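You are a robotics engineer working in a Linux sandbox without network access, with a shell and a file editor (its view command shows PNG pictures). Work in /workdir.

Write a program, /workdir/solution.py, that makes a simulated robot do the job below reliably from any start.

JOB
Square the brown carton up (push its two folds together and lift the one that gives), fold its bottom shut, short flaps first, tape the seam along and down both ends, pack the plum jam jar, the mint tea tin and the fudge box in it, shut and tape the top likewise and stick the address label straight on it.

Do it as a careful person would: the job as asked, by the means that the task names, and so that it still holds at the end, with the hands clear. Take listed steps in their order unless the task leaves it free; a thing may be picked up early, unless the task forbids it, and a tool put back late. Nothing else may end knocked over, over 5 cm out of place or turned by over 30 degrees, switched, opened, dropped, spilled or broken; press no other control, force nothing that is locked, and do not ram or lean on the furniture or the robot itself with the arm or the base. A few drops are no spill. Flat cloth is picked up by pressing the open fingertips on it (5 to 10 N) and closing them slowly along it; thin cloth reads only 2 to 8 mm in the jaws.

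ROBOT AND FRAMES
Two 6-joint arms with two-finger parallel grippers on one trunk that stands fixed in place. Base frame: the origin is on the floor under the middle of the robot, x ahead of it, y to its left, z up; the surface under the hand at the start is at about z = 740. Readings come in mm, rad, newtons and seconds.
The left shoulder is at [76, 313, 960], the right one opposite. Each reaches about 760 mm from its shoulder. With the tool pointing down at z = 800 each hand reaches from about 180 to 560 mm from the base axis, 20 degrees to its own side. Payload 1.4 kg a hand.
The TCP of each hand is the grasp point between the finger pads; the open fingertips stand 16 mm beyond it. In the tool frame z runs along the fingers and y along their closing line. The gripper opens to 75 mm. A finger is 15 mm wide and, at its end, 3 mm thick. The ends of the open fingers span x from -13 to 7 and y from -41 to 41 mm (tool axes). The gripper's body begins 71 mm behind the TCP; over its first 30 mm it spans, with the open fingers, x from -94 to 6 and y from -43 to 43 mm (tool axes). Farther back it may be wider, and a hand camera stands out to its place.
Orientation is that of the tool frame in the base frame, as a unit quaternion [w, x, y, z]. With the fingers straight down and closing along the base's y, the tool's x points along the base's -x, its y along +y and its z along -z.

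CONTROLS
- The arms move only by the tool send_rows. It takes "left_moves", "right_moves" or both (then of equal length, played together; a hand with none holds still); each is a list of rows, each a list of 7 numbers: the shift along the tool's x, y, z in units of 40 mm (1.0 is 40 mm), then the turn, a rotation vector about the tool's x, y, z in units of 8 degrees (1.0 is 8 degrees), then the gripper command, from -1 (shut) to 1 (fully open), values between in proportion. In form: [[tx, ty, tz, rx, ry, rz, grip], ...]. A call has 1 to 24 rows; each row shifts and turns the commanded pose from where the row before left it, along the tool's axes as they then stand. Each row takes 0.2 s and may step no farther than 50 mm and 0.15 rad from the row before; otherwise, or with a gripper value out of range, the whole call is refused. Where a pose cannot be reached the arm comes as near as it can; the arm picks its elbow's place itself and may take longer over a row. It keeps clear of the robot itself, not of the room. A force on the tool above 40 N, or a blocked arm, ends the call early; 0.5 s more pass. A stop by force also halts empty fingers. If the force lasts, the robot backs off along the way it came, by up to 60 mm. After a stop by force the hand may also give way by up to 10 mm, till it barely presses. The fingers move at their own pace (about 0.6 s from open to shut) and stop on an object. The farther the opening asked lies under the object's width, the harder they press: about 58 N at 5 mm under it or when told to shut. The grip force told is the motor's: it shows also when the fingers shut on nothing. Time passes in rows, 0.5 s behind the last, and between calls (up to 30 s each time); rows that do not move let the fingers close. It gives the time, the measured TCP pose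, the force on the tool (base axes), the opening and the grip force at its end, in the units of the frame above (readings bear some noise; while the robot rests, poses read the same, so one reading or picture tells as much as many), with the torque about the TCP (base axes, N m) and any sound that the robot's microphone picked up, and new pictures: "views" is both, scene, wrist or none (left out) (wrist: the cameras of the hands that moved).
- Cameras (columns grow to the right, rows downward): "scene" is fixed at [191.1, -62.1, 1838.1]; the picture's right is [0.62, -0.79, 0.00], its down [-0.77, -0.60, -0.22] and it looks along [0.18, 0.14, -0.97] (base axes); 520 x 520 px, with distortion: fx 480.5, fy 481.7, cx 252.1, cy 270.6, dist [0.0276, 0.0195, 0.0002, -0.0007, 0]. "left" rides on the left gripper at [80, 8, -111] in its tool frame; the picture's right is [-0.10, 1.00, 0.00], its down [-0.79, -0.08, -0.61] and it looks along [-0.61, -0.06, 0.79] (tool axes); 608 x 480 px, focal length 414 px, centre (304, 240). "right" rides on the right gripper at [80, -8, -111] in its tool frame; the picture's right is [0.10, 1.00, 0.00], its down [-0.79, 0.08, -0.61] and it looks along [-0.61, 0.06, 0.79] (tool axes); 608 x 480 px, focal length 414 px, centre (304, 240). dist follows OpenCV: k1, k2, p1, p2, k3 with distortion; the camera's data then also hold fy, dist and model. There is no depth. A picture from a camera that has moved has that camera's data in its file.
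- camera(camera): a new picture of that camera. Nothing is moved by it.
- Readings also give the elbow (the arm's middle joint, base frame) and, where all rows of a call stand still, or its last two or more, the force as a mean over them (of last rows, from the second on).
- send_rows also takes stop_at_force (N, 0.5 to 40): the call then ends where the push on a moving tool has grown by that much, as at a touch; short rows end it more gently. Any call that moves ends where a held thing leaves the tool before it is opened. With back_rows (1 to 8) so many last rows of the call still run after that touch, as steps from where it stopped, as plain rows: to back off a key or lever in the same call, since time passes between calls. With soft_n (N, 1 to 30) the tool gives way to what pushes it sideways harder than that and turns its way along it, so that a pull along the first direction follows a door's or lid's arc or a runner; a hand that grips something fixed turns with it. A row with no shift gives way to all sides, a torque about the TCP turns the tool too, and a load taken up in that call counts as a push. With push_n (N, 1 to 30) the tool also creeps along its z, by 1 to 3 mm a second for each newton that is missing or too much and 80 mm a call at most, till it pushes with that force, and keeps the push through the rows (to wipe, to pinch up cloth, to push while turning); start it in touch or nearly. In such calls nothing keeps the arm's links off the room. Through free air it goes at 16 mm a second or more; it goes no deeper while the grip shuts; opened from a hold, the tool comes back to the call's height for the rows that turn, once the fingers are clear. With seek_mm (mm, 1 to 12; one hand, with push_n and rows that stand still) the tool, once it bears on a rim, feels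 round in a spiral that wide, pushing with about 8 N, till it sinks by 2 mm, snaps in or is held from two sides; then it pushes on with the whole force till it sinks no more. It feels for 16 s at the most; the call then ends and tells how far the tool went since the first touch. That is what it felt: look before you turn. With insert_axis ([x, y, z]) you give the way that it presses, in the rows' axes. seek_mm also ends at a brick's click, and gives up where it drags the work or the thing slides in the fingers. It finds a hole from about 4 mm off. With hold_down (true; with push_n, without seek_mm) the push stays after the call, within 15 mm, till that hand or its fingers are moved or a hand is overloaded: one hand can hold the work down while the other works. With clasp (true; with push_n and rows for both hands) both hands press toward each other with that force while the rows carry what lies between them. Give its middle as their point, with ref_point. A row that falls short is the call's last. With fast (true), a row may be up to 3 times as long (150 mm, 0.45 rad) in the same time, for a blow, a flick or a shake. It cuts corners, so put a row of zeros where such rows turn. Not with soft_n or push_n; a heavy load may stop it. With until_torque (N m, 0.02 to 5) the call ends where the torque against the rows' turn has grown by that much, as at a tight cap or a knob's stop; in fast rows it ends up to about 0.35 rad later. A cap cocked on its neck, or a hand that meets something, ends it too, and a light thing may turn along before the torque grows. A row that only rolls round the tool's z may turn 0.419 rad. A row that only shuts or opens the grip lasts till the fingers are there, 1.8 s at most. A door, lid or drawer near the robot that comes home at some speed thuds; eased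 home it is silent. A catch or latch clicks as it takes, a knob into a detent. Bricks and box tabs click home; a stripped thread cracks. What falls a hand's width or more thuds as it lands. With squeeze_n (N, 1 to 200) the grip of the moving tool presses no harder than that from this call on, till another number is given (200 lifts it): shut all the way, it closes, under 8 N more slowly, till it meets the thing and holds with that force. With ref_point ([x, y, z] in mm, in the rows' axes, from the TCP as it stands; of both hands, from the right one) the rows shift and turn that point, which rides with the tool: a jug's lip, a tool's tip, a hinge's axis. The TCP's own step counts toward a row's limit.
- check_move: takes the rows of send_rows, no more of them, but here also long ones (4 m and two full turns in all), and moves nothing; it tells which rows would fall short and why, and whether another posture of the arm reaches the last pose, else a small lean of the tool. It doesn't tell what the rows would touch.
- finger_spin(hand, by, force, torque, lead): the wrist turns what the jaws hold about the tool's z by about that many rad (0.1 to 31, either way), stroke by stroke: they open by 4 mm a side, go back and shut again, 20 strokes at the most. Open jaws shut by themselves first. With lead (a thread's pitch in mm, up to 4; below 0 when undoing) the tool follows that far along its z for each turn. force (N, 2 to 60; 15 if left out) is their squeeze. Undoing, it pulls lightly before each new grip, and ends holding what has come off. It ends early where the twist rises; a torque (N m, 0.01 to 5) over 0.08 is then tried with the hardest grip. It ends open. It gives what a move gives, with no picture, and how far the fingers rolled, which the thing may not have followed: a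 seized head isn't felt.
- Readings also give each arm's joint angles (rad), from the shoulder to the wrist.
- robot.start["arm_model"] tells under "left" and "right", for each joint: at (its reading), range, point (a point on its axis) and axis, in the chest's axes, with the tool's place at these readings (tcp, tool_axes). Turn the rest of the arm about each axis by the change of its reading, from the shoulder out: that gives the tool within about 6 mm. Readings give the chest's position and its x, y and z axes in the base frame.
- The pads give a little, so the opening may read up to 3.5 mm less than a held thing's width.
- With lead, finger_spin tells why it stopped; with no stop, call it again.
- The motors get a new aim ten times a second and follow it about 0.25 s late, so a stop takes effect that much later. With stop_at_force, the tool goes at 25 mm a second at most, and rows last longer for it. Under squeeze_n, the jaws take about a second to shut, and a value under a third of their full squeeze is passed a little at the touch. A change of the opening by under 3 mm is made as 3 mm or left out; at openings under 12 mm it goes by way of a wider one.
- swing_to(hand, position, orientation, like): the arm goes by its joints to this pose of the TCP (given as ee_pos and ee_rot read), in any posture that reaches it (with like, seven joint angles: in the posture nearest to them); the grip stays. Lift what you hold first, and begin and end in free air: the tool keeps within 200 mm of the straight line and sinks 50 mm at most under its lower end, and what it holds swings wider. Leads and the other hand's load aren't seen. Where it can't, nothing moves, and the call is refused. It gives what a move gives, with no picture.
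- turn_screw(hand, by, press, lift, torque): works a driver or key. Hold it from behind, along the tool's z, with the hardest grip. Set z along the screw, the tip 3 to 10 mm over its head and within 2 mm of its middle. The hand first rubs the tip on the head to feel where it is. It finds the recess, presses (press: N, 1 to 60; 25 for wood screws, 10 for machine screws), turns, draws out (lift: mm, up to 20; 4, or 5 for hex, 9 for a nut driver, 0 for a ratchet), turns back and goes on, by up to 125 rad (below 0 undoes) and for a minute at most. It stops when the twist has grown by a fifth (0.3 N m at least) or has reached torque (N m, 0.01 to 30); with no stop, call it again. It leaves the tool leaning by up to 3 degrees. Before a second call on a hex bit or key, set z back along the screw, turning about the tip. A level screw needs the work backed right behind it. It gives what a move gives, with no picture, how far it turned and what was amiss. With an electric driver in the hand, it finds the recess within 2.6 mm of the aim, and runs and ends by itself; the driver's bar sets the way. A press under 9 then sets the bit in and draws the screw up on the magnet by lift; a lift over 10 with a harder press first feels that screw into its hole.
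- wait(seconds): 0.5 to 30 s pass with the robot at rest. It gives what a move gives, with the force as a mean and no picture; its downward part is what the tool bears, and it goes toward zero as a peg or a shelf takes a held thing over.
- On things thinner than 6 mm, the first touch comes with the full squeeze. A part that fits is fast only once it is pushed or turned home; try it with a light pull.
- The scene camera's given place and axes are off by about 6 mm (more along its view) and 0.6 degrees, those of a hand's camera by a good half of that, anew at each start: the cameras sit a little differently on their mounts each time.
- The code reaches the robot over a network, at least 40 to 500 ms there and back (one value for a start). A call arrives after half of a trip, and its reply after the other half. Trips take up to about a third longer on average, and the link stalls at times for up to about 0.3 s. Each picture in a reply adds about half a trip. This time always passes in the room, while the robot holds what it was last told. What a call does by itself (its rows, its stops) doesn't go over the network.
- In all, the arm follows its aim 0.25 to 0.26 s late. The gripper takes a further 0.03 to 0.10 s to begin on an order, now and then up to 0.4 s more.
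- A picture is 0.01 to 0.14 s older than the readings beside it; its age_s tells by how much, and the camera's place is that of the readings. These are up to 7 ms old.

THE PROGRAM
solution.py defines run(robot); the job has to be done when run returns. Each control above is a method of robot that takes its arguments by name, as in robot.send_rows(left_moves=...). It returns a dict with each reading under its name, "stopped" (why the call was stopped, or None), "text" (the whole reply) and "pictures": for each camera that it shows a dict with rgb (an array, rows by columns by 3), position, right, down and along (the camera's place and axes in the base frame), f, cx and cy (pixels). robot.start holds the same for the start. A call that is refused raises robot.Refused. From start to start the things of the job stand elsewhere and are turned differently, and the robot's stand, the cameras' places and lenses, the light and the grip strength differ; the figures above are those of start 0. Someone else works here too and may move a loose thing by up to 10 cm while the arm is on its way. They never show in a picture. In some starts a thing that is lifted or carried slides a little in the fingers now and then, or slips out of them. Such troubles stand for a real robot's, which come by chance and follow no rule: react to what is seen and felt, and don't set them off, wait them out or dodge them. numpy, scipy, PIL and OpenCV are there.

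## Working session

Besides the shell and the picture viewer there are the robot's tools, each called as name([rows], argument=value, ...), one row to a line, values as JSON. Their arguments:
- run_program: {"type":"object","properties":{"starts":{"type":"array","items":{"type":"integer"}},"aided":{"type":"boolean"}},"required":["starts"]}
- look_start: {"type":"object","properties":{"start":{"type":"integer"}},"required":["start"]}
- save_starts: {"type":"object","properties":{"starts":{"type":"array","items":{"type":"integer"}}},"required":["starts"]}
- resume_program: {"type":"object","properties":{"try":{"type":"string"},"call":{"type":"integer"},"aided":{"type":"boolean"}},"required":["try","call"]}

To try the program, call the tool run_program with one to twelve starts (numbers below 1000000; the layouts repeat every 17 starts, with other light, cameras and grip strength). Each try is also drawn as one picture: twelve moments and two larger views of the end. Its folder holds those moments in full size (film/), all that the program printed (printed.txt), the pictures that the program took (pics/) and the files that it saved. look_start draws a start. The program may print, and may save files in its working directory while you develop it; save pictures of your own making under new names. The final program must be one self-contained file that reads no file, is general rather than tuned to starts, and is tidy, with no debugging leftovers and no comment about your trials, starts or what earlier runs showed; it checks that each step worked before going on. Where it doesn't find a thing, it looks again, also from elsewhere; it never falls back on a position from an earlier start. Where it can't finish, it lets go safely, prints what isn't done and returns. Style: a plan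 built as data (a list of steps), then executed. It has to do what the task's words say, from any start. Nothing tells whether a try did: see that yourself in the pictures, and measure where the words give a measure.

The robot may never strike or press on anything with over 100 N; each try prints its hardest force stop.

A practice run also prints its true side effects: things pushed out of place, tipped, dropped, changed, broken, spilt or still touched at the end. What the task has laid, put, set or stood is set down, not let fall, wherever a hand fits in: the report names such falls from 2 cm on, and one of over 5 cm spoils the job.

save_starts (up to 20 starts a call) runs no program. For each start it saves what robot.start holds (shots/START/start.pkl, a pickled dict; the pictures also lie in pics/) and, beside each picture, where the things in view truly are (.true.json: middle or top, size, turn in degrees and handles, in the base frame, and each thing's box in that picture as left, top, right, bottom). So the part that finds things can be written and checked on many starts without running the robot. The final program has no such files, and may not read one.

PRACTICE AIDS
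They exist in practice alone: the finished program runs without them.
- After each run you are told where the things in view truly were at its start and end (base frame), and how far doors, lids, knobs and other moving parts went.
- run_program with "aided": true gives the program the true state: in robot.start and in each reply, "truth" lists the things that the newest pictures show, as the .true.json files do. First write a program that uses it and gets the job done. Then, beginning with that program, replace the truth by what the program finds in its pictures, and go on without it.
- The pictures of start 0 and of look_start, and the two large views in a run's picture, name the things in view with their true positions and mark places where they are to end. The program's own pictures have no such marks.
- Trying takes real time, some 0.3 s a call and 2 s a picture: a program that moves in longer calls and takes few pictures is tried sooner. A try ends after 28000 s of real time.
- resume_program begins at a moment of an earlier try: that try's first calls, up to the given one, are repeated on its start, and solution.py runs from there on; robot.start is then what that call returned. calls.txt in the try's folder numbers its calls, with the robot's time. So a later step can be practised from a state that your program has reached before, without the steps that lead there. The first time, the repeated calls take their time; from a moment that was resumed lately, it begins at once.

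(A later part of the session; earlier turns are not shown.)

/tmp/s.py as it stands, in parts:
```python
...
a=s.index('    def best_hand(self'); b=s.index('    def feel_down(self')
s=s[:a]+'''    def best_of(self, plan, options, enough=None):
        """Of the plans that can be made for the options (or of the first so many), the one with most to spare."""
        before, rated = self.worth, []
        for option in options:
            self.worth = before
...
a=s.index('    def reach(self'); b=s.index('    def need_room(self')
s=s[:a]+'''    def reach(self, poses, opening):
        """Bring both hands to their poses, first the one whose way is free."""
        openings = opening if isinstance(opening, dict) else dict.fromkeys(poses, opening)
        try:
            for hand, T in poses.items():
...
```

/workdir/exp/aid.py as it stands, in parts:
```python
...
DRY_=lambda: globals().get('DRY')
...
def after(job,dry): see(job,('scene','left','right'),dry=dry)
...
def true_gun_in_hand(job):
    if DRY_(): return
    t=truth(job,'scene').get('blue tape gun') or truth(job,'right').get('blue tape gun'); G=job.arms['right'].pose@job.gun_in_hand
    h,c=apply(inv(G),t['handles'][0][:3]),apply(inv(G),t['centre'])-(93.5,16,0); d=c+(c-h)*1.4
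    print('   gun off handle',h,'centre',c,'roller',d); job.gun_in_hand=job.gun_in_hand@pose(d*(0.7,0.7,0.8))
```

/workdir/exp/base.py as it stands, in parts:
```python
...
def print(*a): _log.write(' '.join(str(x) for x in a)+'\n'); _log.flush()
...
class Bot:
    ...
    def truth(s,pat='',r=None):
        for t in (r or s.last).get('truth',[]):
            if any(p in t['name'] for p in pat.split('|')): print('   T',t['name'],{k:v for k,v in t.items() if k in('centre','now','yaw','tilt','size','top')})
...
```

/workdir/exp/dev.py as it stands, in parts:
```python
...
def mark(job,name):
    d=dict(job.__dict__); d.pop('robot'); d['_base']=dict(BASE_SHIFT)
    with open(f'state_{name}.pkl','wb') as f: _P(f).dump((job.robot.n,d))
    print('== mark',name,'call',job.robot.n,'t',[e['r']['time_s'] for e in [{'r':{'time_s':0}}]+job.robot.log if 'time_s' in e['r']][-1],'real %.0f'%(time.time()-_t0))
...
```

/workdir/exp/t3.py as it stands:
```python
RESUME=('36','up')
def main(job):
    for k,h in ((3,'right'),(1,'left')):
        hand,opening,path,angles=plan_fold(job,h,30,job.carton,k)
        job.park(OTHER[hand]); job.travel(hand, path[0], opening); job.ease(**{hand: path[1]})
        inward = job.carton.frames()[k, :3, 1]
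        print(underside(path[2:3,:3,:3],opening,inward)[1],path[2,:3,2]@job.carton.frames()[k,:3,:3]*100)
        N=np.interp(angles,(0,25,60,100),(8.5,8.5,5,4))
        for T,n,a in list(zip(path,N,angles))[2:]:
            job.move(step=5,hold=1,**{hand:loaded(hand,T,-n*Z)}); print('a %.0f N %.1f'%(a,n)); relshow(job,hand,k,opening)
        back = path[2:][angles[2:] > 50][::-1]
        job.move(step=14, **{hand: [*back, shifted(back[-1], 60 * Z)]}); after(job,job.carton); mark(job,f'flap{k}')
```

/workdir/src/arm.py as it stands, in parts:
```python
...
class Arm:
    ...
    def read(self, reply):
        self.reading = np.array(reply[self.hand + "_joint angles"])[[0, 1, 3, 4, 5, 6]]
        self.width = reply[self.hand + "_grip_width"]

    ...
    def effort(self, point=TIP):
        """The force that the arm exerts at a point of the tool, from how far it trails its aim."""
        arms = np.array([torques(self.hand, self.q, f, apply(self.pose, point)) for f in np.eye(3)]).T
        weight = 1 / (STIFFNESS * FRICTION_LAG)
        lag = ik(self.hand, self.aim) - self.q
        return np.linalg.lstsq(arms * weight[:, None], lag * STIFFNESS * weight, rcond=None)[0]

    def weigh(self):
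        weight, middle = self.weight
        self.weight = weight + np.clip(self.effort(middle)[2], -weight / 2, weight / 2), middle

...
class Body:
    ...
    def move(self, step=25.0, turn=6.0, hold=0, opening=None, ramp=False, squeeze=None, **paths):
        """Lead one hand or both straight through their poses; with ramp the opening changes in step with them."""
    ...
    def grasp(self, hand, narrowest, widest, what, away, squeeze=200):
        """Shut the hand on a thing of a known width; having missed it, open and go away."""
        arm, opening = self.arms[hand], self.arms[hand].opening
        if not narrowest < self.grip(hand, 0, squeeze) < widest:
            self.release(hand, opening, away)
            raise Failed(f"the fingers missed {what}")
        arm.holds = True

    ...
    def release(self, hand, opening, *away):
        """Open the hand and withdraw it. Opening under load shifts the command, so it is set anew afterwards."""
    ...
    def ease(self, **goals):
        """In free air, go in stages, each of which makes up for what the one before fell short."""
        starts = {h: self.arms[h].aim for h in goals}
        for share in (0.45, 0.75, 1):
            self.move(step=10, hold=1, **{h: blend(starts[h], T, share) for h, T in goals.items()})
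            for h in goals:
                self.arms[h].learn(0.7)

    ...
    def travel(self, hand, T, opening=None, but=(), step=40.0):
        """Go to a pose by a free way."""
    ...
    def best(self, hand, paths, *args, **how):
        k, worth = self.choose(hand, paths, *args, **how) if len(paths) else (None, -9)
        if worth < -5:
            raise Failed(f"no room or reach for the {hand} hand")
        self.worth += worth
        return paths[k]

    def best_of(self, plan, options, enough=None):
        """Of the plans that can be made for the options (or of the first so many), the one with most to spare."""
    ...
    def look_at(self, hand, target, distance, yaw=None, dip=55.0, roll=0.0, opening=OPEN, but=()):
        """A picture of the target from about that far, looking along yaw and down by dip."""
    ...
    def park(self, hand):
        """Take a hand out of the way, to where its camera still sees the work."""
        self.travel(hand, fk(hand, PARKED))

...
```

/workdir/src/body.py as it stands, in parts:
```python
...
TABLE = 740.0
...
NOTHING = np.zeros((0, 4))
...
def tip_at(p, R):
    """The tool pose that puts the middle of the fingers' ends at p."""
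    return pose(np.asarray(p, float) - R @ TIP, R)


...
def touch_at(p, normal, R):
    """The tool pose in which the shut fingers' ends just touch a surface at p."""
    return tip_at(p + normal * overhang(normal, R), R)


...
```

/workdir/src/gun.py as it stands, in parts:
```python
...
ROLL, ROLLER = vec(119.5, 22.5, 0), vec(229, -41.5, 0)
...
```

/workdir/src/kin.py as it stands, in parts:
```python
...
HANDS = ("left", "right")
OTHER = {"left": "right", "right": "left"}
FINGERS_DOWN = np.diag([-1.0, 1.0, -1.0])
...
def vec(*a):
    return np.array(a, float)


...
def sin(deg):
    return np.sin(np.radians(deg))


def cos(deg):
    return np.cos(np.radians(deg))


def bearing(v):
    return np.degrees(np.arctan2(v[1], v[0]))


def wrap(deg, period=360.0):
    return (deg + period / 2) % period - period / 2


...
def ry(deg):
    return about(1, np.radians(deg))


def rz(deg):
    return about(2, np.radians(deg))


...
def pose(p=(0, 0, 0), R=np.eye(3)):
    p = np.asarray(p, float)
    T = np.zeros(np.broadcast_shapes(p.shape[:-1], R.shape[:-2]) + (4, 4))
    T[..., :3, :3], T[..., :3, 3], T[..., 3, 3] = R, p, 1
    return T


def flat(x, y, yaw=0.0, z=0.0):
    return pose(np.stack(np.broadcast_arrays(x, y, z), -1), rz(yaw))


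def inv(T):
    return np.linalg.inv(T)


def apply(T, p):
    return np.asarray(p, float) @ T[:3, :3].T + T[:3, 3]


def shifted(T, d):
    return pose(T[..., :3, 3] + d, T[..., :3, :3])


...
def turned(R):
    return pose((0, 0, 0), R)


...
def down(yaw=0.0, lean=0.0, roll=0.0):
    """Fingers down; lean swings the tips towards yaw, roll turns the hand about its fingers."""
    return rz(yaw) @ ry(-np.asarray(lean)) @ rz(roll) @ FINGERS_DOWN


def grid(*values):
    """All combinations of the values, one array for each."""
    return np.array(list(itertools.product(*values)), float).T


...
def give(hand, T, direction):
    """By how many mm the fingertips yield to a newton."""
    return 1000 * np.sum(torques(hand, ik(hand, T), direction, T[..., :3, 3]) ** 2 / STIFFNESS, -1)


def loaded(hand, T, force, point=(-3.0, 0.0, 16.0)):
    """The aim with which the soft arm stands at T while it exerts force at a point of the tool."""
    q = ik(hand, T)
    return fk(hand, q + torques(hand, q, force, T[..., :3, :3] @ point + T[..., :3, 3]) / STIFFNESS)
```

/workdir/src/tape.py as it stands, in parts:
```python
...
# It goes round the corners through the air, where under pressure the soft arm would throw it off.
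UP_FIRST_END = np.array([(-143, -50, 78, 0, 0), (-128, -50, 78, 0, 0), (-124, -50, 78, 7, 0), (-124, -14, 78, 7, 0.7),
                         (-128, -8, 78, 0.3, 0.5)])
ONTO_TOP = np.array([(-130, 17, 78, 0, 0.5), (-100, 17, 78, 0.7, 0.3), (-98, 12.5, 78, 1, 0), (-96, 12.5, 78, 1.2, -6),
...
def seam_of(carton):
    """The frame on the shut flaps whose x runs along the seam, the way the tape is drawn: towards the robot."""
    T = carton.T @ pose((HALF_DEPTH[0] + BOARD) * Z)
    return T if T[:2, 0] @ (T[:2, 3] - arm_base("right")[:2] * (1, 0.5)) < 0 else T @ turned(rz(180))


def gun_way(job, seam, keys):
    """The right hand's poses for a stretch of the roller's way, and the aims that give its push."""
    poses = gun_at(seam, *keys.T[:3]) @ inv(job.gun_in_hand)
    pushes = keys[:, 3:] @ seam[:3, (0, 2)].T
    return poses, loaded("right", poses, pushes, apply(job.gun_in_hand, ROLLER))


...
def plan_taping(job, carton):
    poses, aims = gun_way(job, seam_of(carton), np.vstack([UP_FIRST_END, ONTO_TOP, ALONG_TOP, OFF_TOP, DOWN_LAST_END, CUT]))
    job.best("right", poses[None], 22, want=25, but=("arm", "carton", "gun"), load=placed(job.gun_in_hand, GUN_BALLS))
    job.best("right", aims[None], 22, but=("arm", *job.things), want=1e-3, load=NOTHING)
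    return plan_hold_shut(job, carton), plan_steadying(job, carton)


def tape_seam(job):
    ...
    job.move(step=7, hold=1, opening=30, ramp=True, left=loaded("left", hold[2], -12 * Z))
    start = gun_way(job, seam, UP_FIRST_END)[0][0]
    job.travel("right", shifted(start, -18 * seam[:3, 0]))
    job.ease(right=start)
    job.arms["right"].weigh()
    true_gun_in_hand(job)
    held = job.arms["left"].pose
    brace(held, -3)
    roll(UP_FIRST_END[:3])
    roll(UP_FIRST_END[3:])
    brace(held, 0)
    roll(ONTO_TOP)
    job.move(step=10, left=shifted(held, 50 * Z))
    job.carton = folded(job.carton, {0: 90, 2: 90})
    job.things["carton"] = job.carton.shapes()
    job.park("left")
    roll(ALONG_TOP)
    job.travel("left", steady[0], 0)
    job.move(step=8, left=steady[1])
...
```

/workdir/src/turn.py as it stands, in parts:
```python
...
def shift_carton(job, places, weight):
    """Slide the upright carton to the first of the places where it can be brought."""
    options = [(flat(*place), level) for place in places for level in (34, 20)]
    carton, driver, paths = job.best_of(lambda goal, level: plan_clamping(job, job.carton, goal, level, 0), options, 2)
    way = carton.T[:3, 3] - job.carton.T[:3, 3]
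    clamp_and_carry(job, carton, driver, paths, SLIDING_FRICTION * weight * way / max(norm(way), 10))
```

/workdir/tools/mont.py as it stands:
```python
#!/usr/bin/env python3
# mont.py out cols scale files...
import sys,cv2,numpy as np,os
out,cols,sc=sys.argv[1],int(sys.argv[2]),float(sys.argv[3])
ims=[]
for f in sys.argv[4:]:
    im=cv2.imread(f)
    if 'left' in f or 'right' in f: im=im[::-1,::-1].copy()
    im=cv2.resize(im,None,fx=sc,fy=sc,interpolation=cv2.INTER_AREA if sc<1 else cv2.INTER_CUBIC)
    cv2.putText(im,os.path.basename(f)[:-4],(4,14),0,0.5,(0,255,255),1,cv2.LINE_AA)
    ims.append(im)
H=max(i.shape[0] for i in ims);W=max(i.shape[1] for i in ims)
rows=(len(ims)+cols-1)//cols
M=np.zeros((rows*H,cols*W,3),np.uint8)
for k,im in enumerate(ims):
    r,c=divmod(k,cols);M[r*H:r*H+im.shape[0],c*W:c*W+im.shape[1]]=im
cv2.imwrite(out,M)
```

```bash
cd /workdir; cat > src/label.py <<'E'

# ---------------------------------------------------------------- the address label

# The label's frame: origin in the middle of the edge that overhangs the feeder, x along the label.
LABEL, LABEL_LEVEL, LABEL_ASIDE = vec(114, 76), TABLE + 75, 24.0
LABEL_PINCH, LABEL_DROOP = 15.0, 12.0
LABEL_BALLS = np.array([(x, 0, z, 14) for x in (-28, 22) for z in (35, 65, 100)], float)


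def plan_peeling(job, label, side):
    dip = np.arange(25.0, 56, 5)
    spots = np.array([(-35, 0, 24), (LABEL_PINCH, 0, 3), (LABEL_PINCH, 0, 40), (LABEL_PINCH + 10, 0, 125)])
    paths = label @ tip_at(spots, down(0, 90 - dip, side)[:, None])
    return job.best("right", paths, 34, abs(dip - 30) / 25, but=("arm", "label"), touching=("feeder",))


def plan_laying(job, carton, side):
    """The label's far edge touches first and sticks; then the fingers swing down round it."""
    def plan(aside):
        far = seam_of(carton) @ flat(-LABEL[0] / 2, aside, 180)
        dip = np.arange(30.0, 46, 5)
        slopes = np.outer(dip + LABEL_DROOP, (1, 1, 0.7, 0.45, 0.25, 0.12, 0.12, 0.12))
        spots = (LABEL[0] - LABEL_PINCH) * np.stack([-cos(slopes), 0 * slopes, sin(slopes)], -1)
        spots += [45 * Z, 8 * Z, *np.zeros((4, 3)), (-22, 0, 3), (-50, 0, 25)]
        paths = far @ tip_at(spots, down(0, 90 - dip, side)[:, None])
        return far, job.best("right", paths, 10, abs(dip - 35) / 30, want=8, but=("arm", "label"), touching=("carton",), load=NOTHING)

    return job.best_of(plan, zip((LABEL_ASIDE, -LABEL_ASIDE)))


def peel_label(job):
    def plan(side):
        plan_laying(job, job.carton, side)
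        return side, plan_peeling(job, job.label, side)

    side, path = job.best_of(plan, zip((90, -90)))
    job.park("left")
    job.travel("right", path[0], 34)
    job.ease(right=path[1])
    job.grasp("right", -1, 3, "the label", path[0])
    job.move(step=8, hold=1, right=path[2:])
    job.things.pop("label")
    job.arms["right"].load, job.label_side = LABEL_BALLS, side


def lay_label(job):
    far, path = plan_laying(job, job.carton, job.label_side)
    job.travel("right", path[0])
    job.ease(right=path[1])
    job.move(step=6, hold=1, right=path[2:6])
    job.release("right", 10, *path[6:])
    job.label = far @ pose(-LABEL[0] * X)


def press_label(job):
    """Dab the label down from end to end; rubbing would drag the carton along."""
    def plan(hand):
        yaw, lean = grid(range(0, 360, 180), range(-50, 51, 10))
        spots = apply(job.label, np.outer(np.linspace(LABEL[0] - 9, 9, 6), X))
        R = job.label[:3, :3] @ ry(lean) @ rz(yaw) @ FINGERS_DOWN
        paths = touch_at(spots, Z, R[:, None])
        return hand, job.best(hand, paths, 40, give(hand, paths[:, 0], Z) / 10, but=("arm",), touching=("carton",))

    hand, dabs = job.best_of(plan, zip(HANDS))
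    job.park(OTHER[hand])
    job.travel(hand, shifted(dabs[0], 40 * Z), 40)
    way = [P for T in dabs for P in (shifted(T, 14 * Z), T, *[loaded(hand, T, -7 * Z)] * 3, T, shifted(T, 14 * Z))]
    job.move(step=12, **{hand: way + [shifted(dabs[-1], 50 * Z)]})
E
echo src/label.py >> src/ORDER
cat > exp/l3.py <<'E'
RESUME=('77','gunhome')
def labshow(job):
    if DRY_(): return
    t=truth(job,'scene').get('address label') or truth(job,'left').get('address label'); a=job.arms['right']; S=seam_of(job.carton)@turned(rz(180))
    if t: print('  ',job.robot.n,'label',apply(inv(S),t['centre']),'yaw %.1f'%wrap(t['yaw']+90-bearing(S[:,0])),t['tilt'],t['foot_top_z'],'tip',apply(inv(S),a.tip),'F',a.effort(),'w',a.width)
def main(job):
    job.label=flat(485,-311,-6,815)@pose(-57*X); job.things['label']=job.things['feeder'][1:]; job.things['feeder']=job.things['feeder'][:1]
    peel_label(job); labshow(job); lay_label(job); labshow(job); press_label(job); labshow(job)
    job.look_at('right',apply(job.label,57*X),220,None,60)
    after(job,job.carton); mark(job,'labelled')
    shift_carton(job,[(410,20,15),(430,20,10),(430,20,0)],6.5); after(job,job.carton); job.park('right')
    S=seam_of(job.carton); yaw=bearing(-S[:,0])
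    job.look_at('left',apply(S,(-113,0,-40)),230,yaw-140,25)
    job.park('left')
    job.look_at('right',apply(S,(-113,0,-40)),230,yaw+140,25)
E
tools/b exp/l3.py 2>&1 | tail -8
```

```text
resume 077_start10 call 579
```

resume_program(try="077_start10", call=579, aided=true)

```text
start 10: the program ran to its end; ended at 1157 s after 47 calls; force stops 0; side effects: none; picture: runs/081_start10/film.png
truly, at the start (base frame, mm): brown carton middle [449.0, 54.0, 742.0], turned -93.0 degrees; plum jam jar middle [568.0, 406.0, 778.0], turned -66.0 degrees; brown carton inside top [404.0, 57.0, 818.0], turned -93.0 degrees; mint tea tin middle [611.0, 310.0, 779.0], turned -66.0 degrees; fudge box middle [513.0, 320.0, 764.0], turned -64.0 degrees; address label middle [485.0, -311.0, 815.0], turned -96.0 degrees; brown carton back bottom flap middle [352.0, -91.0, 751.0], turned to 0.0 degrees (shut 90.0, open 0.0); brown carton back wall middle [441.0, -95.0, 751.0], turned to 178.0 degrees (shut 90.0, open 0.0); brown carton front bottom flap middle [360.0, 59.0, 742.0], turned to 0.0 degrees (shut 90.0, open 0.0); brown carton left bottom flap middle [366.0, 94.0, 748.0], turned to 0.0 degrees (shut 90.0, open 0.0); brown carton left wall middle [451.0, 89.0, 748.0], turned to 2.0 degrees (shut 90.0, open 0.0); brown carton back top flap middle [530.0, -100.0, 751.0], turned to 0.0 degrees (shut 90.0, open 0.0); brown carton front top flap middle [538.0, 50.0, 742.0], turned to 0.0 degrees (shut 90.0, open 0.0); brown carton left top flap middle [536.0, 85.0, 748.0], turned to 0.0 degrees (shut 90.0, open 0.0); label feeder middle [511.0, -314.0, 777.0], turned -96.0 degrees
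truly, at the end (base frame, mm): brown carton middle [432.0, -58.0, 792.0], turned 179.0 degrees; address label middle [442.0, -8.0, 845.0], turned -91.0 degrees; brown carton left top flap middle [506.0, 19.0, 839.0], turned to 89.9 degrees (shut 90.0, open 0.0); brown carton front top flap middle [432.0, -19.0, 843.0], turned to 90.2 degrees (shut 90.0, open 0.0); brown carton left wall middle [544.0, 18.0, 792.0], turned to 89.8 degrees (shut 90.0, open 0.0); brown carton back top flap middle [432.0, 58.0, 843.0], turned to 90.2 degrees (shut 90.0, open 0.0); brown carton right top flap middle [359.0, 20.0, 839.0], turned to 89.9 degrees (shut 90.0, open 0.0); brown carton back wall middle [433.0, 96.0, 792.0], turned to 90.2 degrees (shut 90.0, open 0.0); label feeder middle [511.0, -314.0, 777.0], turned -96.0 degrees; brown carton right wall middle [320.0, 21.0, 792.0], turned to 89.8 degrees (shut 90.0, open 0.0); carton leaflet middle [867.0, -123.0, 873.0], turned -87.0 degrees; gift tray middle [554.0, 339.0, 746.0], turned -66.0 degrees; blue tape gun middle [471.0, -492.0, 769.0], turned 0.0 degrees
truly, parts that move: brown carton back bottom flap turns from 90 (shut) to 0 (open) degrees: 0 at the start, 0 to 0 on the way, 0 at the end; brown carton back wall turns from 90 (shut) to 0 (open) degrees: 178 at the start, 90.2 to 178 on the way, 90.2 at the end; brown carton front bottom flap turns from 90 (shut) to 0 (open) degrees: 0 at the start, 0 to 0 on the way, 0 at the end; brown carton left bottom flap turns from 90 (shut) to 0 (open) degrees: 0 at the start, 0 to 0 on the way, 0 at the end; brown carton left wall turns from 90 (shut) to 0 (open) degrees: 2 at the start, 2 to 89.8 on the way, 89.8 at the end; brown carton back top flap turns from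 90 (shut) to 0 (open) degrees: 0 at the start, 0 to 90.3 on the way, 90.2 at the end; brown carton front top flap turns from 90 (shut) to 0 (open) degrees: 0 at the start, 0 to 90.3 on the way, 90.2 at the end; brown carton left top flap turns from 90 (shut) to 0 (open) degrees: 0 at the start, 0 to 90 on the way, 89.9 at the end
```

```bash
cd /workdir; tools/o; ls runs/081_start10/pics | grep png | tail -8 | tr '\n' ' '; tools/mont.py pics/m.png 3 0.8 $(ls runs/081_start10/pics/*_left.png runs/081_start10/pics/*_right.png | sort | tail -7 | sed -n '1p;6p;7p'); cat runs/077_start10/out.txt | head -30
```

```text
   587 label [  95.9 -328.1   53.6] yaw 12.5 54 [854.0, 944.0] tip [  70.5 -334.9   94.7] F [ 0.2 -0.2 -0.3] w 0.0
   597 label [ 10.4 -27.8  -0.6] yaw -0.5 0 [844.0, 845.0] tip [-90.9 -26.2  28.4] F [-0.3  0.5  0.6] w 10.1
   604 label [ 10.4 -27.8  -0.6] yaw -0.5 0 [844.0, 845.0] tip [-47.  -25.8  51.5] F [-0.5  0.2  0.4] w 40.1
   609 T [490.7  32.7 791.6] z [  0.   0. 100.] x [-95.  32.   0.] sh 90.2 fl [90 90 90 89 90 89 90 89]
== mark labelled call 609 t 1118.8 real 91
   620 T [432.2  19.2 791.6] z [  0.   0. 100.] x [-100.    1.    0.] sh 90.2 fl [90 89 90 89 90 89 90 89]
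665_scene.png 666_left.png 667_right.png 676_scene.png 677_left.png 678_right.png 681_left.png 684_right.png    512 T [490.8  31.6 792.1] z [ -0.   1. 100.] x [-95.  31.  -0.] sh 90.2 fl [45 86 40 86 90 89 90 89]
     fudge box [  5.1   1.1 -25.1] z 767.0 yaw 1 tilt 0
     plum jam jar [ 78.9  42.7 -11.2] z 781.0 yaw 3 tilt 0
     mint tea tin [ 81.6 -34.2 -10.6] z 782.0 yaw -79 tilt 0
== mark shifted call 514 t 904.4 real 1036
== mark gun2 call 522 t 924.9 real 1053
   gun off handle [ 3.8 -2.6  7.3] centre [ 4.2 -2.3  6.8] roller [ 4.8 -1.9  6.1]
  NOTE 535 heard: rip
535 [-124.  -50.   78.    7.    0.] at [-106.8    1.9  -53.1] F [ 6.  -0.2 -0.2]
  NOTE 536 heard: snap, rip
536 [-128.    -8.    78.     0.3    0.5] at [-130.4    0.8   -0.4] F [ 0.3 -0.6 -0.6]
  NOTE 538 heard: rip, rip
  NOTE 539 heard: rip
539 [-56.   12.5  78.    1.   -6. ] at [-49.6   3.2  12.8] F [ 0.7 -0.6 -6.4]
  NOTE 542 heard: rip, rip, rip
  NOTE 543 heard: rip, rip
543 [79.  12.5 42.   0.8 -6. ] at [78.9  9.3  6.7] F [ 2.3  1.4 -3.8]
  NOTE 547 heard: rip
  NOTE 548 heard: rip
548 [125.  -21.   34.    0.   -0.7] at [131.6  -0.3 -19.6] F [-1.5 -0.9 -1.6]
  NOTE 549 heard: rip, rip
549 [125.  -50.   34.   -5.   -1.8] at [128.6  -0.6 -44.5] F [-5.6 -0.2 -2.1]
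  NOTE 550 heard: snap
551 [150. -48.  60.   0.   0.] at [145.5  -1.2 -38.9] F [-0.5 -1.3 -1.8]
   555 T [490.9  32.7 791.6] z [ -0.  -0. 100.] x [-95.  32.  -0.] sh 90.2 fl [90 90 90 90 90 89 90 89]
== mark taped2 call 555 t 1011.8 real 1254
   gun {'centre': [420.0, -462.0, 769.0], 'yaw': 40.0, 'tilt': 0, 'foot_top_z': [740.0, 798.0], 'handles': [[360.0, -536.0, 769.0]]}
   gun {'centre': [471.0, -492.0, 769.0], 'yaw': 0.0, 'tilt': 0, 'foot_top_z': [740.0, 798.0], 'handles': [[377.0, -510.0, 769.0]]}
== mark gunhome call 579 t 1056.6 real 1314
```

View /workdir/pics/m.png

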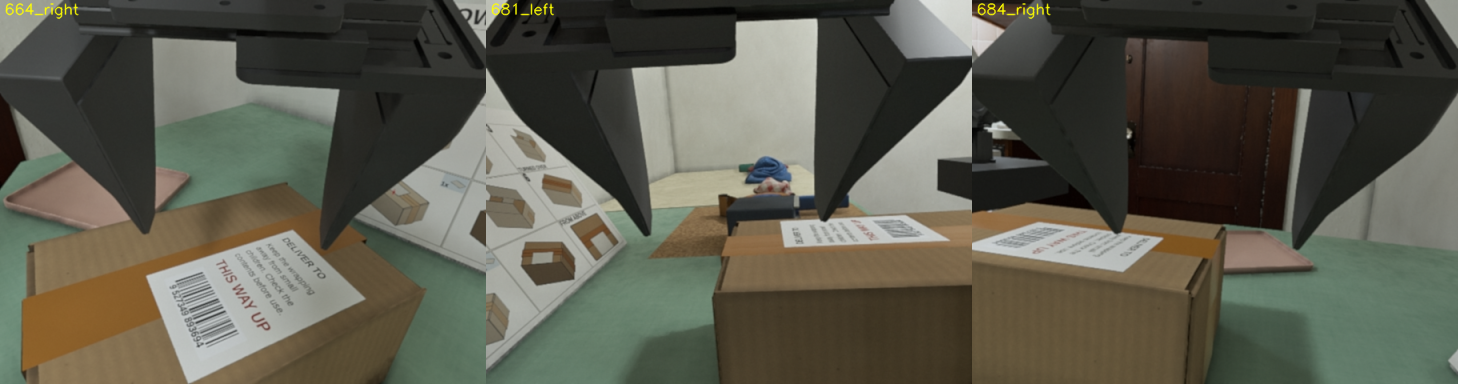

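```bash
cd /workdir; python3 -c "
import cv2
im=cv2.imread('runs/081_start10/pics/684_right.png')[::-1,::-1][260:480,220:380]
cv2.imwrite('pics/m.png',cv2.resize(im,None,fx=3.5,fy=3.5,interpolation=cv2.INTER_CUBIC))"; grep -E "^53[0-9] " runs/077_start10/trace.txt; grep -n "" exp/t3.py | head -14; grep -h -E "heard|at " runs/053_start10/out.txt | head -8
```

```text
530 tape_seam:1678 t948 r [647.6 3.5 983.7] F[ 0.4 0.5 -0.4] w22
531 tape_seam:1678 t949 r [639.3 6.1 980. ] F[0.2 0. 0.1] w22
532 tape_seam:1678 t950 r [636.5 7.2 984.7] F[-0.4 -0.3 0. ] w22
534 brace:1671 t951 l [399.5 62. 846.9] F[ 2.5 -0.7 -12.7] w30
535 roll:1666 t955 r [609.2 20.5 984.6] F[-10.4 -1.3 -2.8] w22
536 roll:1666 t960 r [ 620.7 14.3 1038.1] F[ 0.3 1.1 -0.6] w22
537 brace:1671 t961 l [396.7 62.9 845.5] F[ 0. 0.1 -13.2] w30
538 roll:1666 t966 r [ 566.7 32.8 1050.7] F[ 0.4 1.5 -6.7] w22
539 roll:1666 t968 r [ 548.8 37.9 1050.5] F[ 0.2 1.5 -6.3] w22
1:RESUME=('36','up')
2:def main(job):
3:    for k,h in ((3,'right'),(1,'left')):
4:        hand,opening,path,angles=plan_fold(job,h,30,job.carton,k)
5:        job.park(OTHER[hand]); job.travel(hand, path[0], opening); job.ease(**{hand: path[1]})
6:        inward = job.carton.frames()[k, :3, 1]
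7:        print(underside(path[2:3,:3,:3],opening,inward)[1],path[2,:3,2]@job.carton.frames()[k,:3,:3]*100)
8:        N=np.interp(angles,(0,25,60,100),(8.5,8.5,5,4))
9:        for T,n,a in list(zip(path,N,angles))[2:]:
10:            job.move(step=5,hold=1,**{hand:loaded(hand,T,-n*Z)}); print('a %.0f N %.1f'%(a,n)); relshow(job,hand,k,opening)
11:        back = path[2:][angles[2:] > 50][::-1]
12:        job.move(step=14, **{hand: [*back, shifted(back[-1], 60 * Z)]}); after(job,job.carton); mark(job,f'flap{k}')
255 (-118, -50, 78, 7, 0) at [-106.1    1.8  -54.6] st 80 F [ 6.3 -0.   0. ]
  NOTE 256 heard: rip
256 (-118, -14, 78, 7, 0.7) at [-101.     5.4  -22.5] st 81 F [ 6.2 -0.2  1. ]
257 (-122, -8, 78, 0.3, 0.5) at [-121.6    2.5   -2.3] st 78 F [ 0.2 -1.  -0.7]
259 (-92, 17, 78, 0.7, 0.3) at [-81.9   0.8  15.6] st 79 F [0.2 0.1 0.6]
  NOTE 260 heard: rip
260 (-88, 12.5, 78, 1.2, -6) at [-75.2  -0.7  12. ] st 80 F [ 0.4  0.2 -6.6]
  NOTE 262 heard: rip
```

View /workdir/pics/m.png

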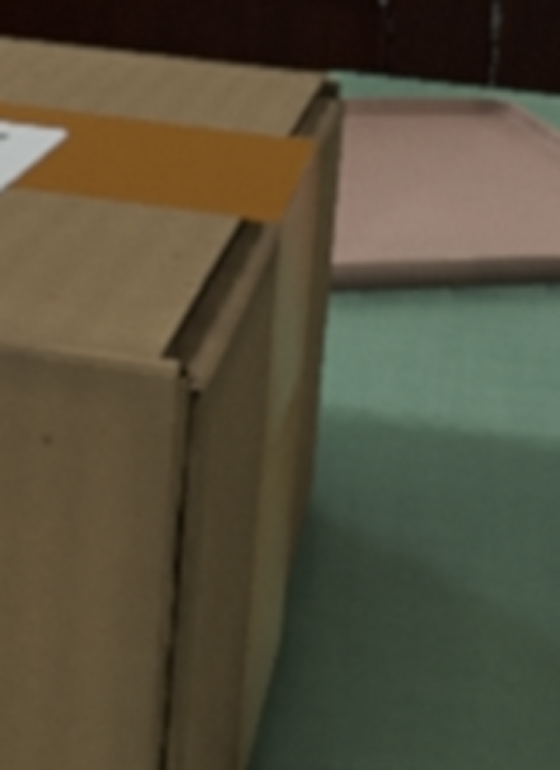

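```bash
cd /workdir; cat > exp/l4.py <<'E'
RESUME=('77','gun2')
def main(job):
    seam = seam_of(job.carton)
    hold, steady = plan_taping(job, job.carton)
    def where():
        if DRY_(): return
        t=truth(job,'scene').get('blue tape gun') or truth(job,'right').get('blue tape gun'); G=job.arms['right'].pose@job.gun_in_hand
        h,c=apply(inv(G),t['handles'][0][:3]),apply(inv(G),t['centre'])-(93.5,16,0); d=c+(c-h)*1.4
        print(job.robot.n,'model',apply(inv(seam),apply(G,ROLLER)),'true',apply(inv(seam),apply(G,ROLLER+d)),'foot',t['foot_top_z'][0]-seam[2,3]+12.5,'st %.0f'%np.degrees(np.arcsin(-G[2,0])),'F',job.arms["right"].effort(apply(job.gun_in_hand,ROLLER))@seam[:3,:3])
    def roll(*keys):
        job.move(step=7, turn=4, hold=1, right=gun_way(job, seam, np.array(keys,float))[1]); print(keys[-1]); where()
    def brace(T, push):
        job.move(step=6, left=loaded("left", T, push * seam[:3, 0] - 13 * Z))
    job.travel("left", hold[0], 72)
    job.ease(left=hold[1])
    job.move(step=7, hold=1, opening=30, ramp=True, left=loaded("left", hold[2], -12 * Z))
    start = gun_way(job, seam, UP_FIRST_END)[0][0]
    job.travel("right", shifted(start, -18 * seam[:3, 0]))
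    job.ease(right=start)
    job.arms["right"].weigh()
    true_gun_in_hand(job)
    held = job.arms["left"].pose
    brace(held, -3); mark(job,'ready'); where()
    for k in [(-128,-50,78,0,0),(-126,-50,78,2,0),(-124,-50,78,4.5,0),(-124,-50,78,7,0),(-124,-44,78,7,.1),(-124,-38,78,7,.2),(-124,-30,78,7,.4),(-124,-22,78,7,.5),(-124,-14,78,7,.7),(-126,-11,78,3.5,.6),(-128,-8,78,.3,.5)]: roll(k)
E
tools/b exp/l4.py 2>&1 | tail -8
```

```text
resume 077_start10 call 522
```

resume_program(try="077_start10", call=522, aided=true)

```text
start 10: the program ran to its end; ended at 969 s after 35 calls; force stops 0; side effects: pk carton back top is still touched; pk carton front top is still touched; pk gun is still touched; picture: runs/082_start10/film.png
truly, at the start (base frame, mm): brown carton middle [449.0, 54.0, 742.0], turned -93.0 degrees; plum jam jar middle [568.0, 406.0, 778.0], turned -66.0 degrees; brown carton inside top [404.0, 57.0, 818.0], turned -93.0 degrees; mint tea tin middle [611.0, 310.0, 779.0], turned -66.0 degrees; fudge box middle [513.0, 320.0, 764.0], turned -64.0 degrees; address label middle [485.0, -311.0, 815.0], turned -96.0 degrees; brown carton back bottom flap middle [352.0, -91.0, 751.0], turned to 0.0 degrees (shut 90.0, open 0.0); brown carton back wall middle [441.0, -95.0, 751.0], turned to 178.0 degrees (shut 90.0, open 0.0); brown carton front bottom flap middle [360.0, 59.0, 742.0], turned to 0.0 degrees (shut 90.0, open 0.0); brown carton left bottom flap middle [366.0, 94.0, 748.0], turned to 0.0 degrees (shut 90.0, open 0.0); brown carton left wall middle [451.0, 89.0, 748.0], turned to 2.0 degrees (shut 90.0, open 0.0); brown carton back top flap middle [530.0, -100.0, 751.0], turned to 0.0 degrees (shut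 90.0, open 0.0); brown carton front top flap middle [538.0, 50.0, 742.0], turned to 0.0 degrees (shut 90.0, open 0.0); brown carton left top flap middle [536.0, 85.0, 748.0], turned to 0.0 degrees (shut 90.0, open 0.0); label feeder middle [511.0, -314.0, 777.0], turned -96.0 degrees
truly, at the end (base frame, mm): brown carton middle [467.0, -41.0, 792.0], turned 162.0 degrees; brown carton inside top [491.0, 32.0, 748.0], turned 162.0 degrees; fudge box middle [496.0, 32.0, 767.0], turned -17.0 degrees; address label middle [485.0, -311.0, 815.0], turned -96.0 degrees; brown carton right top flap middle [421.0, 55.0, 839.0], turned to 90.0 degrees (shut 90.0, open 0.0); brown carton right wall middle [384.0, 67.0, 792.0], turned to 89.8 degrees (shut 90.0, open 0.0); blue tape gun middle [634.0, -15.0, 987.0], turned -13.0 degrees; brown carton front top flap middle [479.0, -4.0, 843.0], turned to 90.3 degrees (shut 90.0, open 0.0); brown carton back top flap middle [503.0, 69.0, 843.0], turned to 90.3 degrees (shut 90.0, open 0.0); brown carton back wall middle [515.0, 105.0, 792.0], turned to 90.2 degrees (shut 90.0, open 0.0); brown carton left top flap middle [561.0, 9.0, 839.0], turned to 90.0 degrees (shut 90.0, open 0.0); brown carton left wall middle [597.0, -2.0, 792.0], turned to 89.8 degrees (shut 90.0, open 0.0); gift tray middle [554.0, 339.0, 746.0], turned -66.0 degrees; carton leaflet middle [867.0, -123.0, 873.0], turned -87.0 degrees; label feeder middle [511.0, -314.0, 777.0], turned -96.0 degrees
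truly, parts that move: brown carton back bottom flap turns from 90 (shut) to 0 (open) degrees: 0 at the start, 0 to 0 on the way, 0 at the end; brown carton back wall turns from 90 (shut) to 0 (open) degrees: 178 at the start, 90.2 to 178 on the way, 90.2 at the end; brown carton front bottom flap turns from 90 (shut) to 0 (open) degrees: 0 at the start, 0 to 0 on the way, 0 at the end; brown carton left bottom flap turns from 90 (shut) to 0 (open) degrees: 0 at the start, 0 to 89.7 on the way, 89.7 at the end; brown carton left wall turns from 90 (shut) to 0 (open) degrees: 2 at the start, 2 to 89.8 on the way, 89.8 at the end; brown carton back top flap turns from 90 (shut) to 0 (open) degrees: 0 at the start, 0 to 90.3 on the way, 90.3 at the end; brown carton front top flap turns from 90 (shut) to 0 (open) degrees: 0 at the start, 0 to 90.3 on the way, 90.3 at the end; brown carton left top flap turns from 90 (shut) to 0 (open) degrees: 0 at the start, 0 to 90 on the way, 90 at the end
```

```bash
cd /workdir; tools/o
```

```text
   gun off handle [ 4.4 -2.8  7.7] centre [ 4.6 -1.4  7.2] roller [5.  0.6 6.4]
== mark ready call 534 t 951.3 real 101
535 model [-144.6    4.4  -55.1] true [-145.4    5.3  -55.3] foot -61.59410302316007 st 78 F [-0.   0.2  0.1]
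(-128, -50, 78, 0, 0)
537 model [-129.3    1.2  -49. ] true [-128.5    1.5  -50.7] foot -55.59410302316007 st 77 F [ 0.1 -0.2  0.2]
(-126, -50, 78, 2, 0)
539 model [-116.7    2.7  -53.6] true [-118.3    4.4  -54. ] foot -58.59410302316007 st 79 F [ 1.6 -0.1  0.1]
  NOTE 540 heard: rip
(-124, -50, 78, 4.5, 0)
541 model [-112.9    3.3  -54.4] true [-119.3    6.9  -54.6] foot -60.59410302316007 st 79 F [ 4.  -0.1  0.1]
(-124, -50, 78, 7, 0)
543 model [-109.     3.3  -56.3] true [-116.8    7.8  -52.2] foot -61.59410302316007 st 80 F [ 6.3 -0.2 -0.1]
(-124, -44, 78, 7, 0.1)
545 model [-108.3    5.5  -52.7] true [-116.7    8.3  -49.9] foot -58.59410302316007 st 80 F [ 6.4 -0.2  1.2]
  NOTE 546 heard: snap, rip
(-124, -38, 78, 7, 0.2)
547 model [-108.4    5.5  -46.8] true [-118.4    8.6  -44. ] foot -52.59410302316007 st 80 F [ 6.4 -0.2  1.1]
(-124, -30, 78, 7, 0.4)
549 model [-108.4    5.6  -39.1] true [-117.7    6.4  -36.9] foot -45.59410302316007 st 80 F [ 6.4 -0.2  1.3]
  NOTE 550 heard: rip
(-124, -22, 78, 7, 0.5)
551 model [-108.1    6.   -29.8] true [-116.4    6.9  -27.8] foot -36.59410302316007 st 80 F [ 6.3 -0.5  1.4]
(-124, -14, 78, 7, 0.7)
553 model [-108.4    5.2  -21.2] true [-117.8    6.4  -19. ] foot -27.594103023160073 st 80 F [ 6.3 -0.4  1.2]
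(-126, -11, 78, 3.5, 0.6)
555 model [-114.1    4.6  -13.9] true [-118.7    4.6  -12.9] foot -20.594103023160073 st 79 F [ 3.  -0.6  0.6]
(-128, -8, 78, 0.3, 0.5)
557 model [-127.2    1.3   -4.7] true [-126.1   -1.    -3.2] foot -10.594103023160073 st 78 F [ 0.2 -0.4 -0.3]
```

```bash
cd /workdir; python3 - <<'E'
import re
s=open('src/tape.py').read()
s=s.replace('''UP_FIRST_END = np.array([(-143, -50, 78, 0, 0), (-128, -50, 78, 0, 0), (-124, -50, 78, 7, 0), (-124, -14, 78, 7, 0.7),
                         (-128, -8, 78, 0.3, 0.5)])''','''UP_FIRST_END = np.array([(-143, -66, 78, 0, 0), (-130, -62, 78, 0, 0), (-124, -44, 78, 7, 0.7), (-124, -14, 78, 7, 0.7),
                         (-128, -8, 78, 0.3, 0.5)])''')
s=s.replace("    roll(UP_FIRST_END[:3])\n    roll(UP_FIRST_END[3:])\n","    roll(UP_FIRST_END)\n")
open('src/tape.py','w').write(s)
s=open('exp/l4.py').read()
a=s.index('    job.travel("left", hold[0], 72)')
s=s[:a].replace("('77','gun2')","('82','ready')")+'''    job.ease(right=gun_way(job, seam, UP_FIRST_END)[0][0])
    for k in [(-130,-62,78,0,0),(-128,-56,78,2.3,.2),(-126,-50,78,4.6,.5),(-124,-44,78,7,.7),(-124,-36,78,7,.7),(-124,-25,78,7,.7),(-124,-14,78,7,.7),(-128,-8,78,.3,.5)]: roll(k)
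'''
open('exp/l4.py','w').write(s)
E
tools/b exp/l4.py 2>&1 | tail -8
```

```text
resume 082_start10 call 534
```

resume_program(try="082_start10", call=534, aided=true)

```text
start 10: the program ran to its end; ended at 970 s after 19 calls; force stops 0; side effects: pk carton back top is still touched; pk carton front top is still touched; pk gun is still touched; picture: runs/083_start10/film.png
truly, at the start (base frame, mm): brown carton middle [449.0, 54.0, 742.0], turned -93.0 degrees; plum jam jar middle [568.0, 406.0, 778.0], turned -66.0 degrees; brown carton inside top [404.0, 57.0, 818.0], turned -93.0 degrees; mint tea tin middle [611.0, 310.0, 779.0], turned -66.0 degrees; fudge box middle [513.0, 320.0, 764.0], turned -64.0 degrees; address label middle [485.0, -311.0, 815.0], turned -96.0 degrees; brown carton back bottom flap middle [352.0, -91.0, 751.0], turned to 0.0 degrees (shut 90.0, open 0.0); brown carton back wall middle [441.0, -95.0, 751.0], turned to 178.0 degrees (shut 90.0, open 0.0); brown carton front bottom flap middle [360.0, 59.0, 742.0], turned to 0.0 degrees (shut 90.0, open 0.0); brown carton left bottom flap middle [366.0, 94.0, 748.0], turned to 0.0 degrees (shut 90.0, open 0.0); brown carton left wall middle [451.0, 89.0, 748.0], turned to 2.0 degrees (shut 90.0, open 0.0); brown carton back top flap middle [530.0, -100.0, 751.0], turned to 0.0 degrees (shut 90.0, open 0.0); brown carton front top flap middle [538.0, 50.0, 742.0], turned to 0.0 degrees (shut 90.0, open 0.0); brown carton left top flap middle [536.0, 85.0, 748.0], turned to 0.0 degrees (shut 90.0, open 0.0); label feeder middle [511.0, -314.0, 777.0], turned -96.0 degrees
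truly, at the end (base frame, mm): brown carton middle [467.0, -41.0, 792.0], turned 162.0 degrees; brown carton inside top [491.0, 32.0, 748.0], turned 162.0 degrees; fudge box middle [496.0, 32.0, 767.0], turned -17.0 degrees; address label middle [485.0, -311.0, 815.0], turned -96.0 degrees; brown carton right top flap middle [421.0, 55.0, 839.0], turned to 90.0 degrees (shut 90.0, open 0.0); brown carton right wall middle [384.0, 67.0, 792.0], turned to 89.8 degrees (shut 90.0, open 0.0); blue tape gun middle [636.0, -15.0, 983.0], turned -14.0 degrees; brown carton front top flap middle [479.0, -4.0, 843.0], turned to 90.2 degrees (shut 90.0, open 0.0); brown carton back top flap middle [503.0, 69.0, 843.0], turned to 90.3 degrees (shut 90.0, open 0.0); brown carton back wall middle [515.0, 105.0, 792.0], turned to 90.2 degrees (shut 90.0, open 0.0); brown carton left top flap middle [561.0, 9.0, 839.0], turned to 90.0 degrees (shut 90.0, open 0.0); brown carton left wall middle [597.0, -2.0, 792.0], turned to 89.8 degrees (shut 90.0, open 0.0); gift tray middle [554.0, 339.0, 746.0], turned -66.0 degrees; carton leaflet middle [867.0, -123.0, 873.0], turned -87.0 degrees; label feeder middle [511.0, -314.0, 777.0], turned -96.0 degrees
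truly, parts that move: brown carton back bottom flap turns from 90 (shut) to 0 (open) degrees: 0 at the start, 0 to 0 on the way, 0 at the end; brown carton back wall turns from 90 (shut) to 0 (open) degrees: 178 at the start, 90.2 to 178 on the way, 90.2 at the end; brown carton front bottom flap turns from 90 (shut) to 0 (open) degrees: 0 at the start, 0 to 90 on the way, 90 at the end; brown carton left bottom flap turns from 90 (shut) to 0 (open) degrees: 0 at the start, 0 to 89.7 on the way, 89.7 at the end; brown carton left wall turns from 90 (shut) to 0 (open) degrees: 2 at the start, 2 to 89.8 on the way, 89.8 at the end; brown carton back top flap turns from 90 (shut) to 0 (open) degrees: 0 at the start, 0 to 90.3 on the way, 90.3 at the end; brown carton front top flap turns from 90 (shut) to 0 (open) degrees: 0 at the start, 0 to 90.3 on the way, 90.2 at the end; brown carton left top flap turns from 90 (shut) to 0 (open) degrees: 0 at the start, 0 to 90 on the way, 90 at the end
```

```bash
cd /workdir; tools/o
```

```text
(-130, -62, 78, 0, 0)
539 model [-127.9    4.7  -74.5] true [-129.6    4.5  -74.2] foot -80.59410302316007 st 79 F [0.4 0.6 2. ]
(-128, -56, 78, 2.3, 0.2)
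541 model [-116.2    2.4  -66.9] true [-118.2    3.6  -66.8] foot -72.59410302316007 st 80 F [1.8 0.4 1. ]
  NOTE 542 heard: rip
(-126, -50, 78, 4.6, 0.5)
543 model [-112.7    2.7  -58.7] true [-118.9    4.5  -57.6] foot -63.59410302316007 st 80 F [3.9 0.1 0.7]
(-124, -44, 78, 7, 0.7)
545 model [-108.     2.9  -56.3] true [-119.8    7.   -52.4] foot -61.59410302316007 st 81 F [6.1 0.2 0.8]
  NOTE 546 heard: snap, rip
(-124, -36, 78, 7, 0.7)
547 model [-108.     3.9  -48.2] true [-118.5    7.6  -46.5] foot -53.59410302316007 st 81 F [ 6.1 -0.1  1.5]
  NOTE 548 heard: rip
(-124, -25, 78, 7, 0.7)
549 model [-108.5    3.6  -36. ] true [-118.6    7.7  -33.3] foot -42.59410302316007 st 81 F [ 6.1 -0.2  1.3]
(-124, -14, 78, 7, 0.7)
551 model [-108.4    3.8  -25.7] true [-117.2    8.2  -23.1] foot -32.59410302316007 st 81 F [ 6.1 -0.2  1.5]
(-128, -8, 78, 0.3, 0.5)
553 model [-128.8    0.9   -7.7] true [-128.4   -0.1   -8.4] foot -13.594103023160073 st 78 F [ 0.2 -0.3  0.1]
```

```bash
cd /workdir; python3 - <<'E'
s=open('exp/l4.py').read()
a=s.index('    job.ease(right=gun_way')
s=s[:a]+'''    for k in [(-140,-80,78,0,0),(-130,-82,78,0,0),(-127,-80,78,3,.2),(-124,-76,78,7,.7),(-124,-68,78,7,.7),(-124,-60,78,7,.7),(-124,-52,78,7,.7),(-124,-44,78,7,.7),(-124,-36,78,7,.7),(-124,-25,78,7,.7)]: roll(k)
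'''
open('exp/l4.py','w').write(s)
E
tools/b exp/l4.py 2>&1 | tail -8;  grep -h -E "heard|at " runs/059_start10/out.txt | tail -14
```

```text
resume 082_start10 call 534

273 (113, 12.5, 26, 0.6, -3.5) at [110.6   7.3   6.3] st 26 F [ 1.5  0.5 -2.6]
274 (144, 14, 26, 0.5, 0) at [142.9   1.9  14.7] st 26 F [ 0.7  0.3 -0.3]
275 (144, -22, 26, 0, -0.7) at [141.2   6.9 -23.7] st 26 F [ 0.  -0.5 -0.6]
  NOTE 276 heard: rip
276 (131, -22, 26, 0, -0.7) at [134.2  -0.2 -23.1] st 26 F [-0.5 -0.1 -0.8]
277 (131, -24, 26, -5, -1.2) at [132.4   2.4 -23.9] st 26 F [-5.3 -0.4 -1.2]
  NOTE 278 heard: rip
278 (131, -52, 26, -5, -1.8) at [132.8   1.5 -49.3] st 26 F [-5.7 -0.8 -2.2]
280 (131, -54, 42, -5, -1.5) at [132.4  -0.5 -49. ] st 42 F [-6.8 -2.1 -4.1]
  NOTE 281 heard: snap
281 (131, -54, 54, -5, -1.5) at [132.1   7.8 -58.3] st 54 F [-5.7 -1.6 -2.9]
282 (136, -54, 54, 0, -0.5) at [137.9   3.9 -57.3] st 54 F [0.9 1.8 1.7]
283 (155, -50, 54, 0, 0) at [152.7   1.7 -48.2] st 54 F [-0.1 -0.5 -0.8]
```

resume_program(try="082_start10", call=534, aided=true)

```text
start 10: the program ran to its end; ended at 968 s after 20 calls; force stops 0; side effects: pk carton back top is still touched; pk carton front top is still touched; pk gun is still touched; picture: runs/084_start10/film.png
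truly, at the start (base frame, mm): brown carton middle [449.0, 54.0, 742.0], turned -93.0 degrees; plum jam jar middle [568.0, 406.0, 778.0], turned -66.0 degrees; brown carton inside top [404.0, 57.0, 818.0], turned -93.0 degrees; mint tea tin middle [611.0, 310.0, 779.0], turned -66.0 degrees; fudge box middle [513.0, 320.0, 764.0], turned -64.0 degrees; address label middle [485.0, -311.0, 815.0], turned -96.0 degrees; brown carton back bottom flap middle [352.0, -91.0, 751.0], turned to 0.0 degrees (shut 90.0, open 0.0); brown carton back wall middle [441.0, -95.0, 751.0], turned to 178.0 degrees (shut 90.0, open 0.0); brown carton front bottom flap middle [360.0, 59.0, 742.0], turned to 0.0 degrees (shut 90.0, open 0.0); brown carton left bottom flap middle [366.0, 94.0, 748.0], turned to 0.0 degrees (shut 90.0, open 0.0); brown carton left wall middle [451.0, 89.0, 748.0], turned to 2.0 degrees (shut 90.0, open 0.0); brown carton back top flap middle [530.0, -100.0, 751.0], turned to 0.0 degrees (shut 90.0, open 0.0); brown carton front top flap middle [538.0, 50.0, 742.0], turned to 0.0 degrees (shut 90.0, open 0.0); brown carton left top flap middle [536.0, 85.0, 748.0], turned to 0.0 degrees (shut 90.0, open 0.0); label feeder middle [511.0, -314.0, 777.0], turned -96.0 degrees
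truly, at the end (base frame, mm): brown carton middle [467.0, -41.0, 792.0], turned 162.0 degrees; brown carton inside top [491.0, 32.0, 748.0], turned 162.0 degrees; fudge box middle [496.0, 32.0, 767.0], turned -17.0 degrees; address label middle [485.0, -311.0, 815.0], turned -96.0 degrees; brown carton right top flap middle [421.0, 55.0, 839.0], turned to 90.0 degrees (shut 90.0, open 0.0); brown carton right wall middle [384.0, 67.0, 792.0], turned to 89.8 degrees (shut 90.0, open 0.0); blue tape gun middle [629.0, -18.0, 962.0], turned -20.0 degrees; brown carton front top flap middle [479.0, -4.0, 843.0], turned to 90.3 degrees (shut 90.0, open 0.0); brown carton back top flap middle [503.0, 69.0, 843.0], turned to 90.3 degrees (shut 90.0, open 0.0); brown carton back wall middle [515.0, 105.0, 792.0], turned to 90.2 degrees (shut 90.0, open 0.0); brown carton left top flap middle [561.0, 9.0, 839.0], turned to 90.0 degrees (shut 90.0, open 0.0); brown carton left wall middle [597.0, -2.0, 792.0], turned to 89.8 degrees (shut 90.0, open 0.0); carton leaflet middle [867.0, -123.0, 873.0], turned -87.0 degrees; gift tray middle [554.0, 339.0, 746.0], turned -66.0 degrees; label feeder middle [511.0, -314.0, 777.0], turned -96.0 degrees
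truly, parts that move: brown carton back bottom flap turns from 90 (shut) to 0 (open) degrees: 0 at the start, 0 to 0 on the way, 0 at the end; brown carton back wall turns from 90 (shut) to 0 (open) degrees: 178 at the start, 90.2 to 178 on the way, 90.2 at the end; brown carton front bottom flap turns from 90 (shut) to 0 (open) degrees: 0 at the start, 0 to 0 on the way, 0 at the end; brown carton left bottom flap turns from 90 (shut) to 0 (open) degrees: 0 at the start, 0 to 0 on the way, 0 at the end; brown carton left wall turns from 90 (shut) to 0 (open) degrees: 2 at the start, 2 to 89.8 on the way, 89.8 at the end; brown carton back top flap turns from 90 (shut) to 0 (open) degrees: 0 at the start, 0 to 90.3 on the way, 90.3 at the end; brown carton front top flap turns from 90 (shut) to 0 (open) degrees: 0 at the start, 0 to 90.3 on the way, 90.3 at the end; brown carton left top flap turns from 90 (shut) to 0 (open) degrees: 0 at the start, 0 to 90 on the way, 90 at the end
```

```bash
cd /workdir; tools/o | grep -v '^(' | cut -c1-75
```

```text
536 model [-141.8    0.4  -69.7] true [-141.6    1.1  -69.2] foot -74.59410
538 model [-127.3    4.4  -87.4] true [-127.7    5.2  -87.7] foot -94.59410
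540 model [-115.4    3.   -82. ] true [-118.4    5.5  -81.2] foot -88.59410
  NOTE 541 heard: rip
542 model [-108.3    2.9  -80.5] true [-118.8    6.7  -77.1] foot -85.59410
544 model [-107.7    4.3  -74.5] true [-117.9    7.2  -70.9] foot -79.59410
546 model [-107.5    4.5  -65.4] true [-117.9    7.3  -61.9] foot -71.59410
  NOTE 547 heard: rip
548 model [-108.3    4.3  -57.1] true [-116.6    7.8  -55. ] foot -63.59410
  NOTE 549 heard: snap, rip
550 model [-108.6    4.6  -48.1] true [-118.     7.3  -46.1] foot -54.59410
552 model [-108.2    4.9  -42. ] true [-117.1    9.1  -39.9] foot -48.59410
  NOTE 553 heard: rip
554 model [-108.     3.6  -28.1] true [-119.4    8.2  -25.6] foot -34.59410
```

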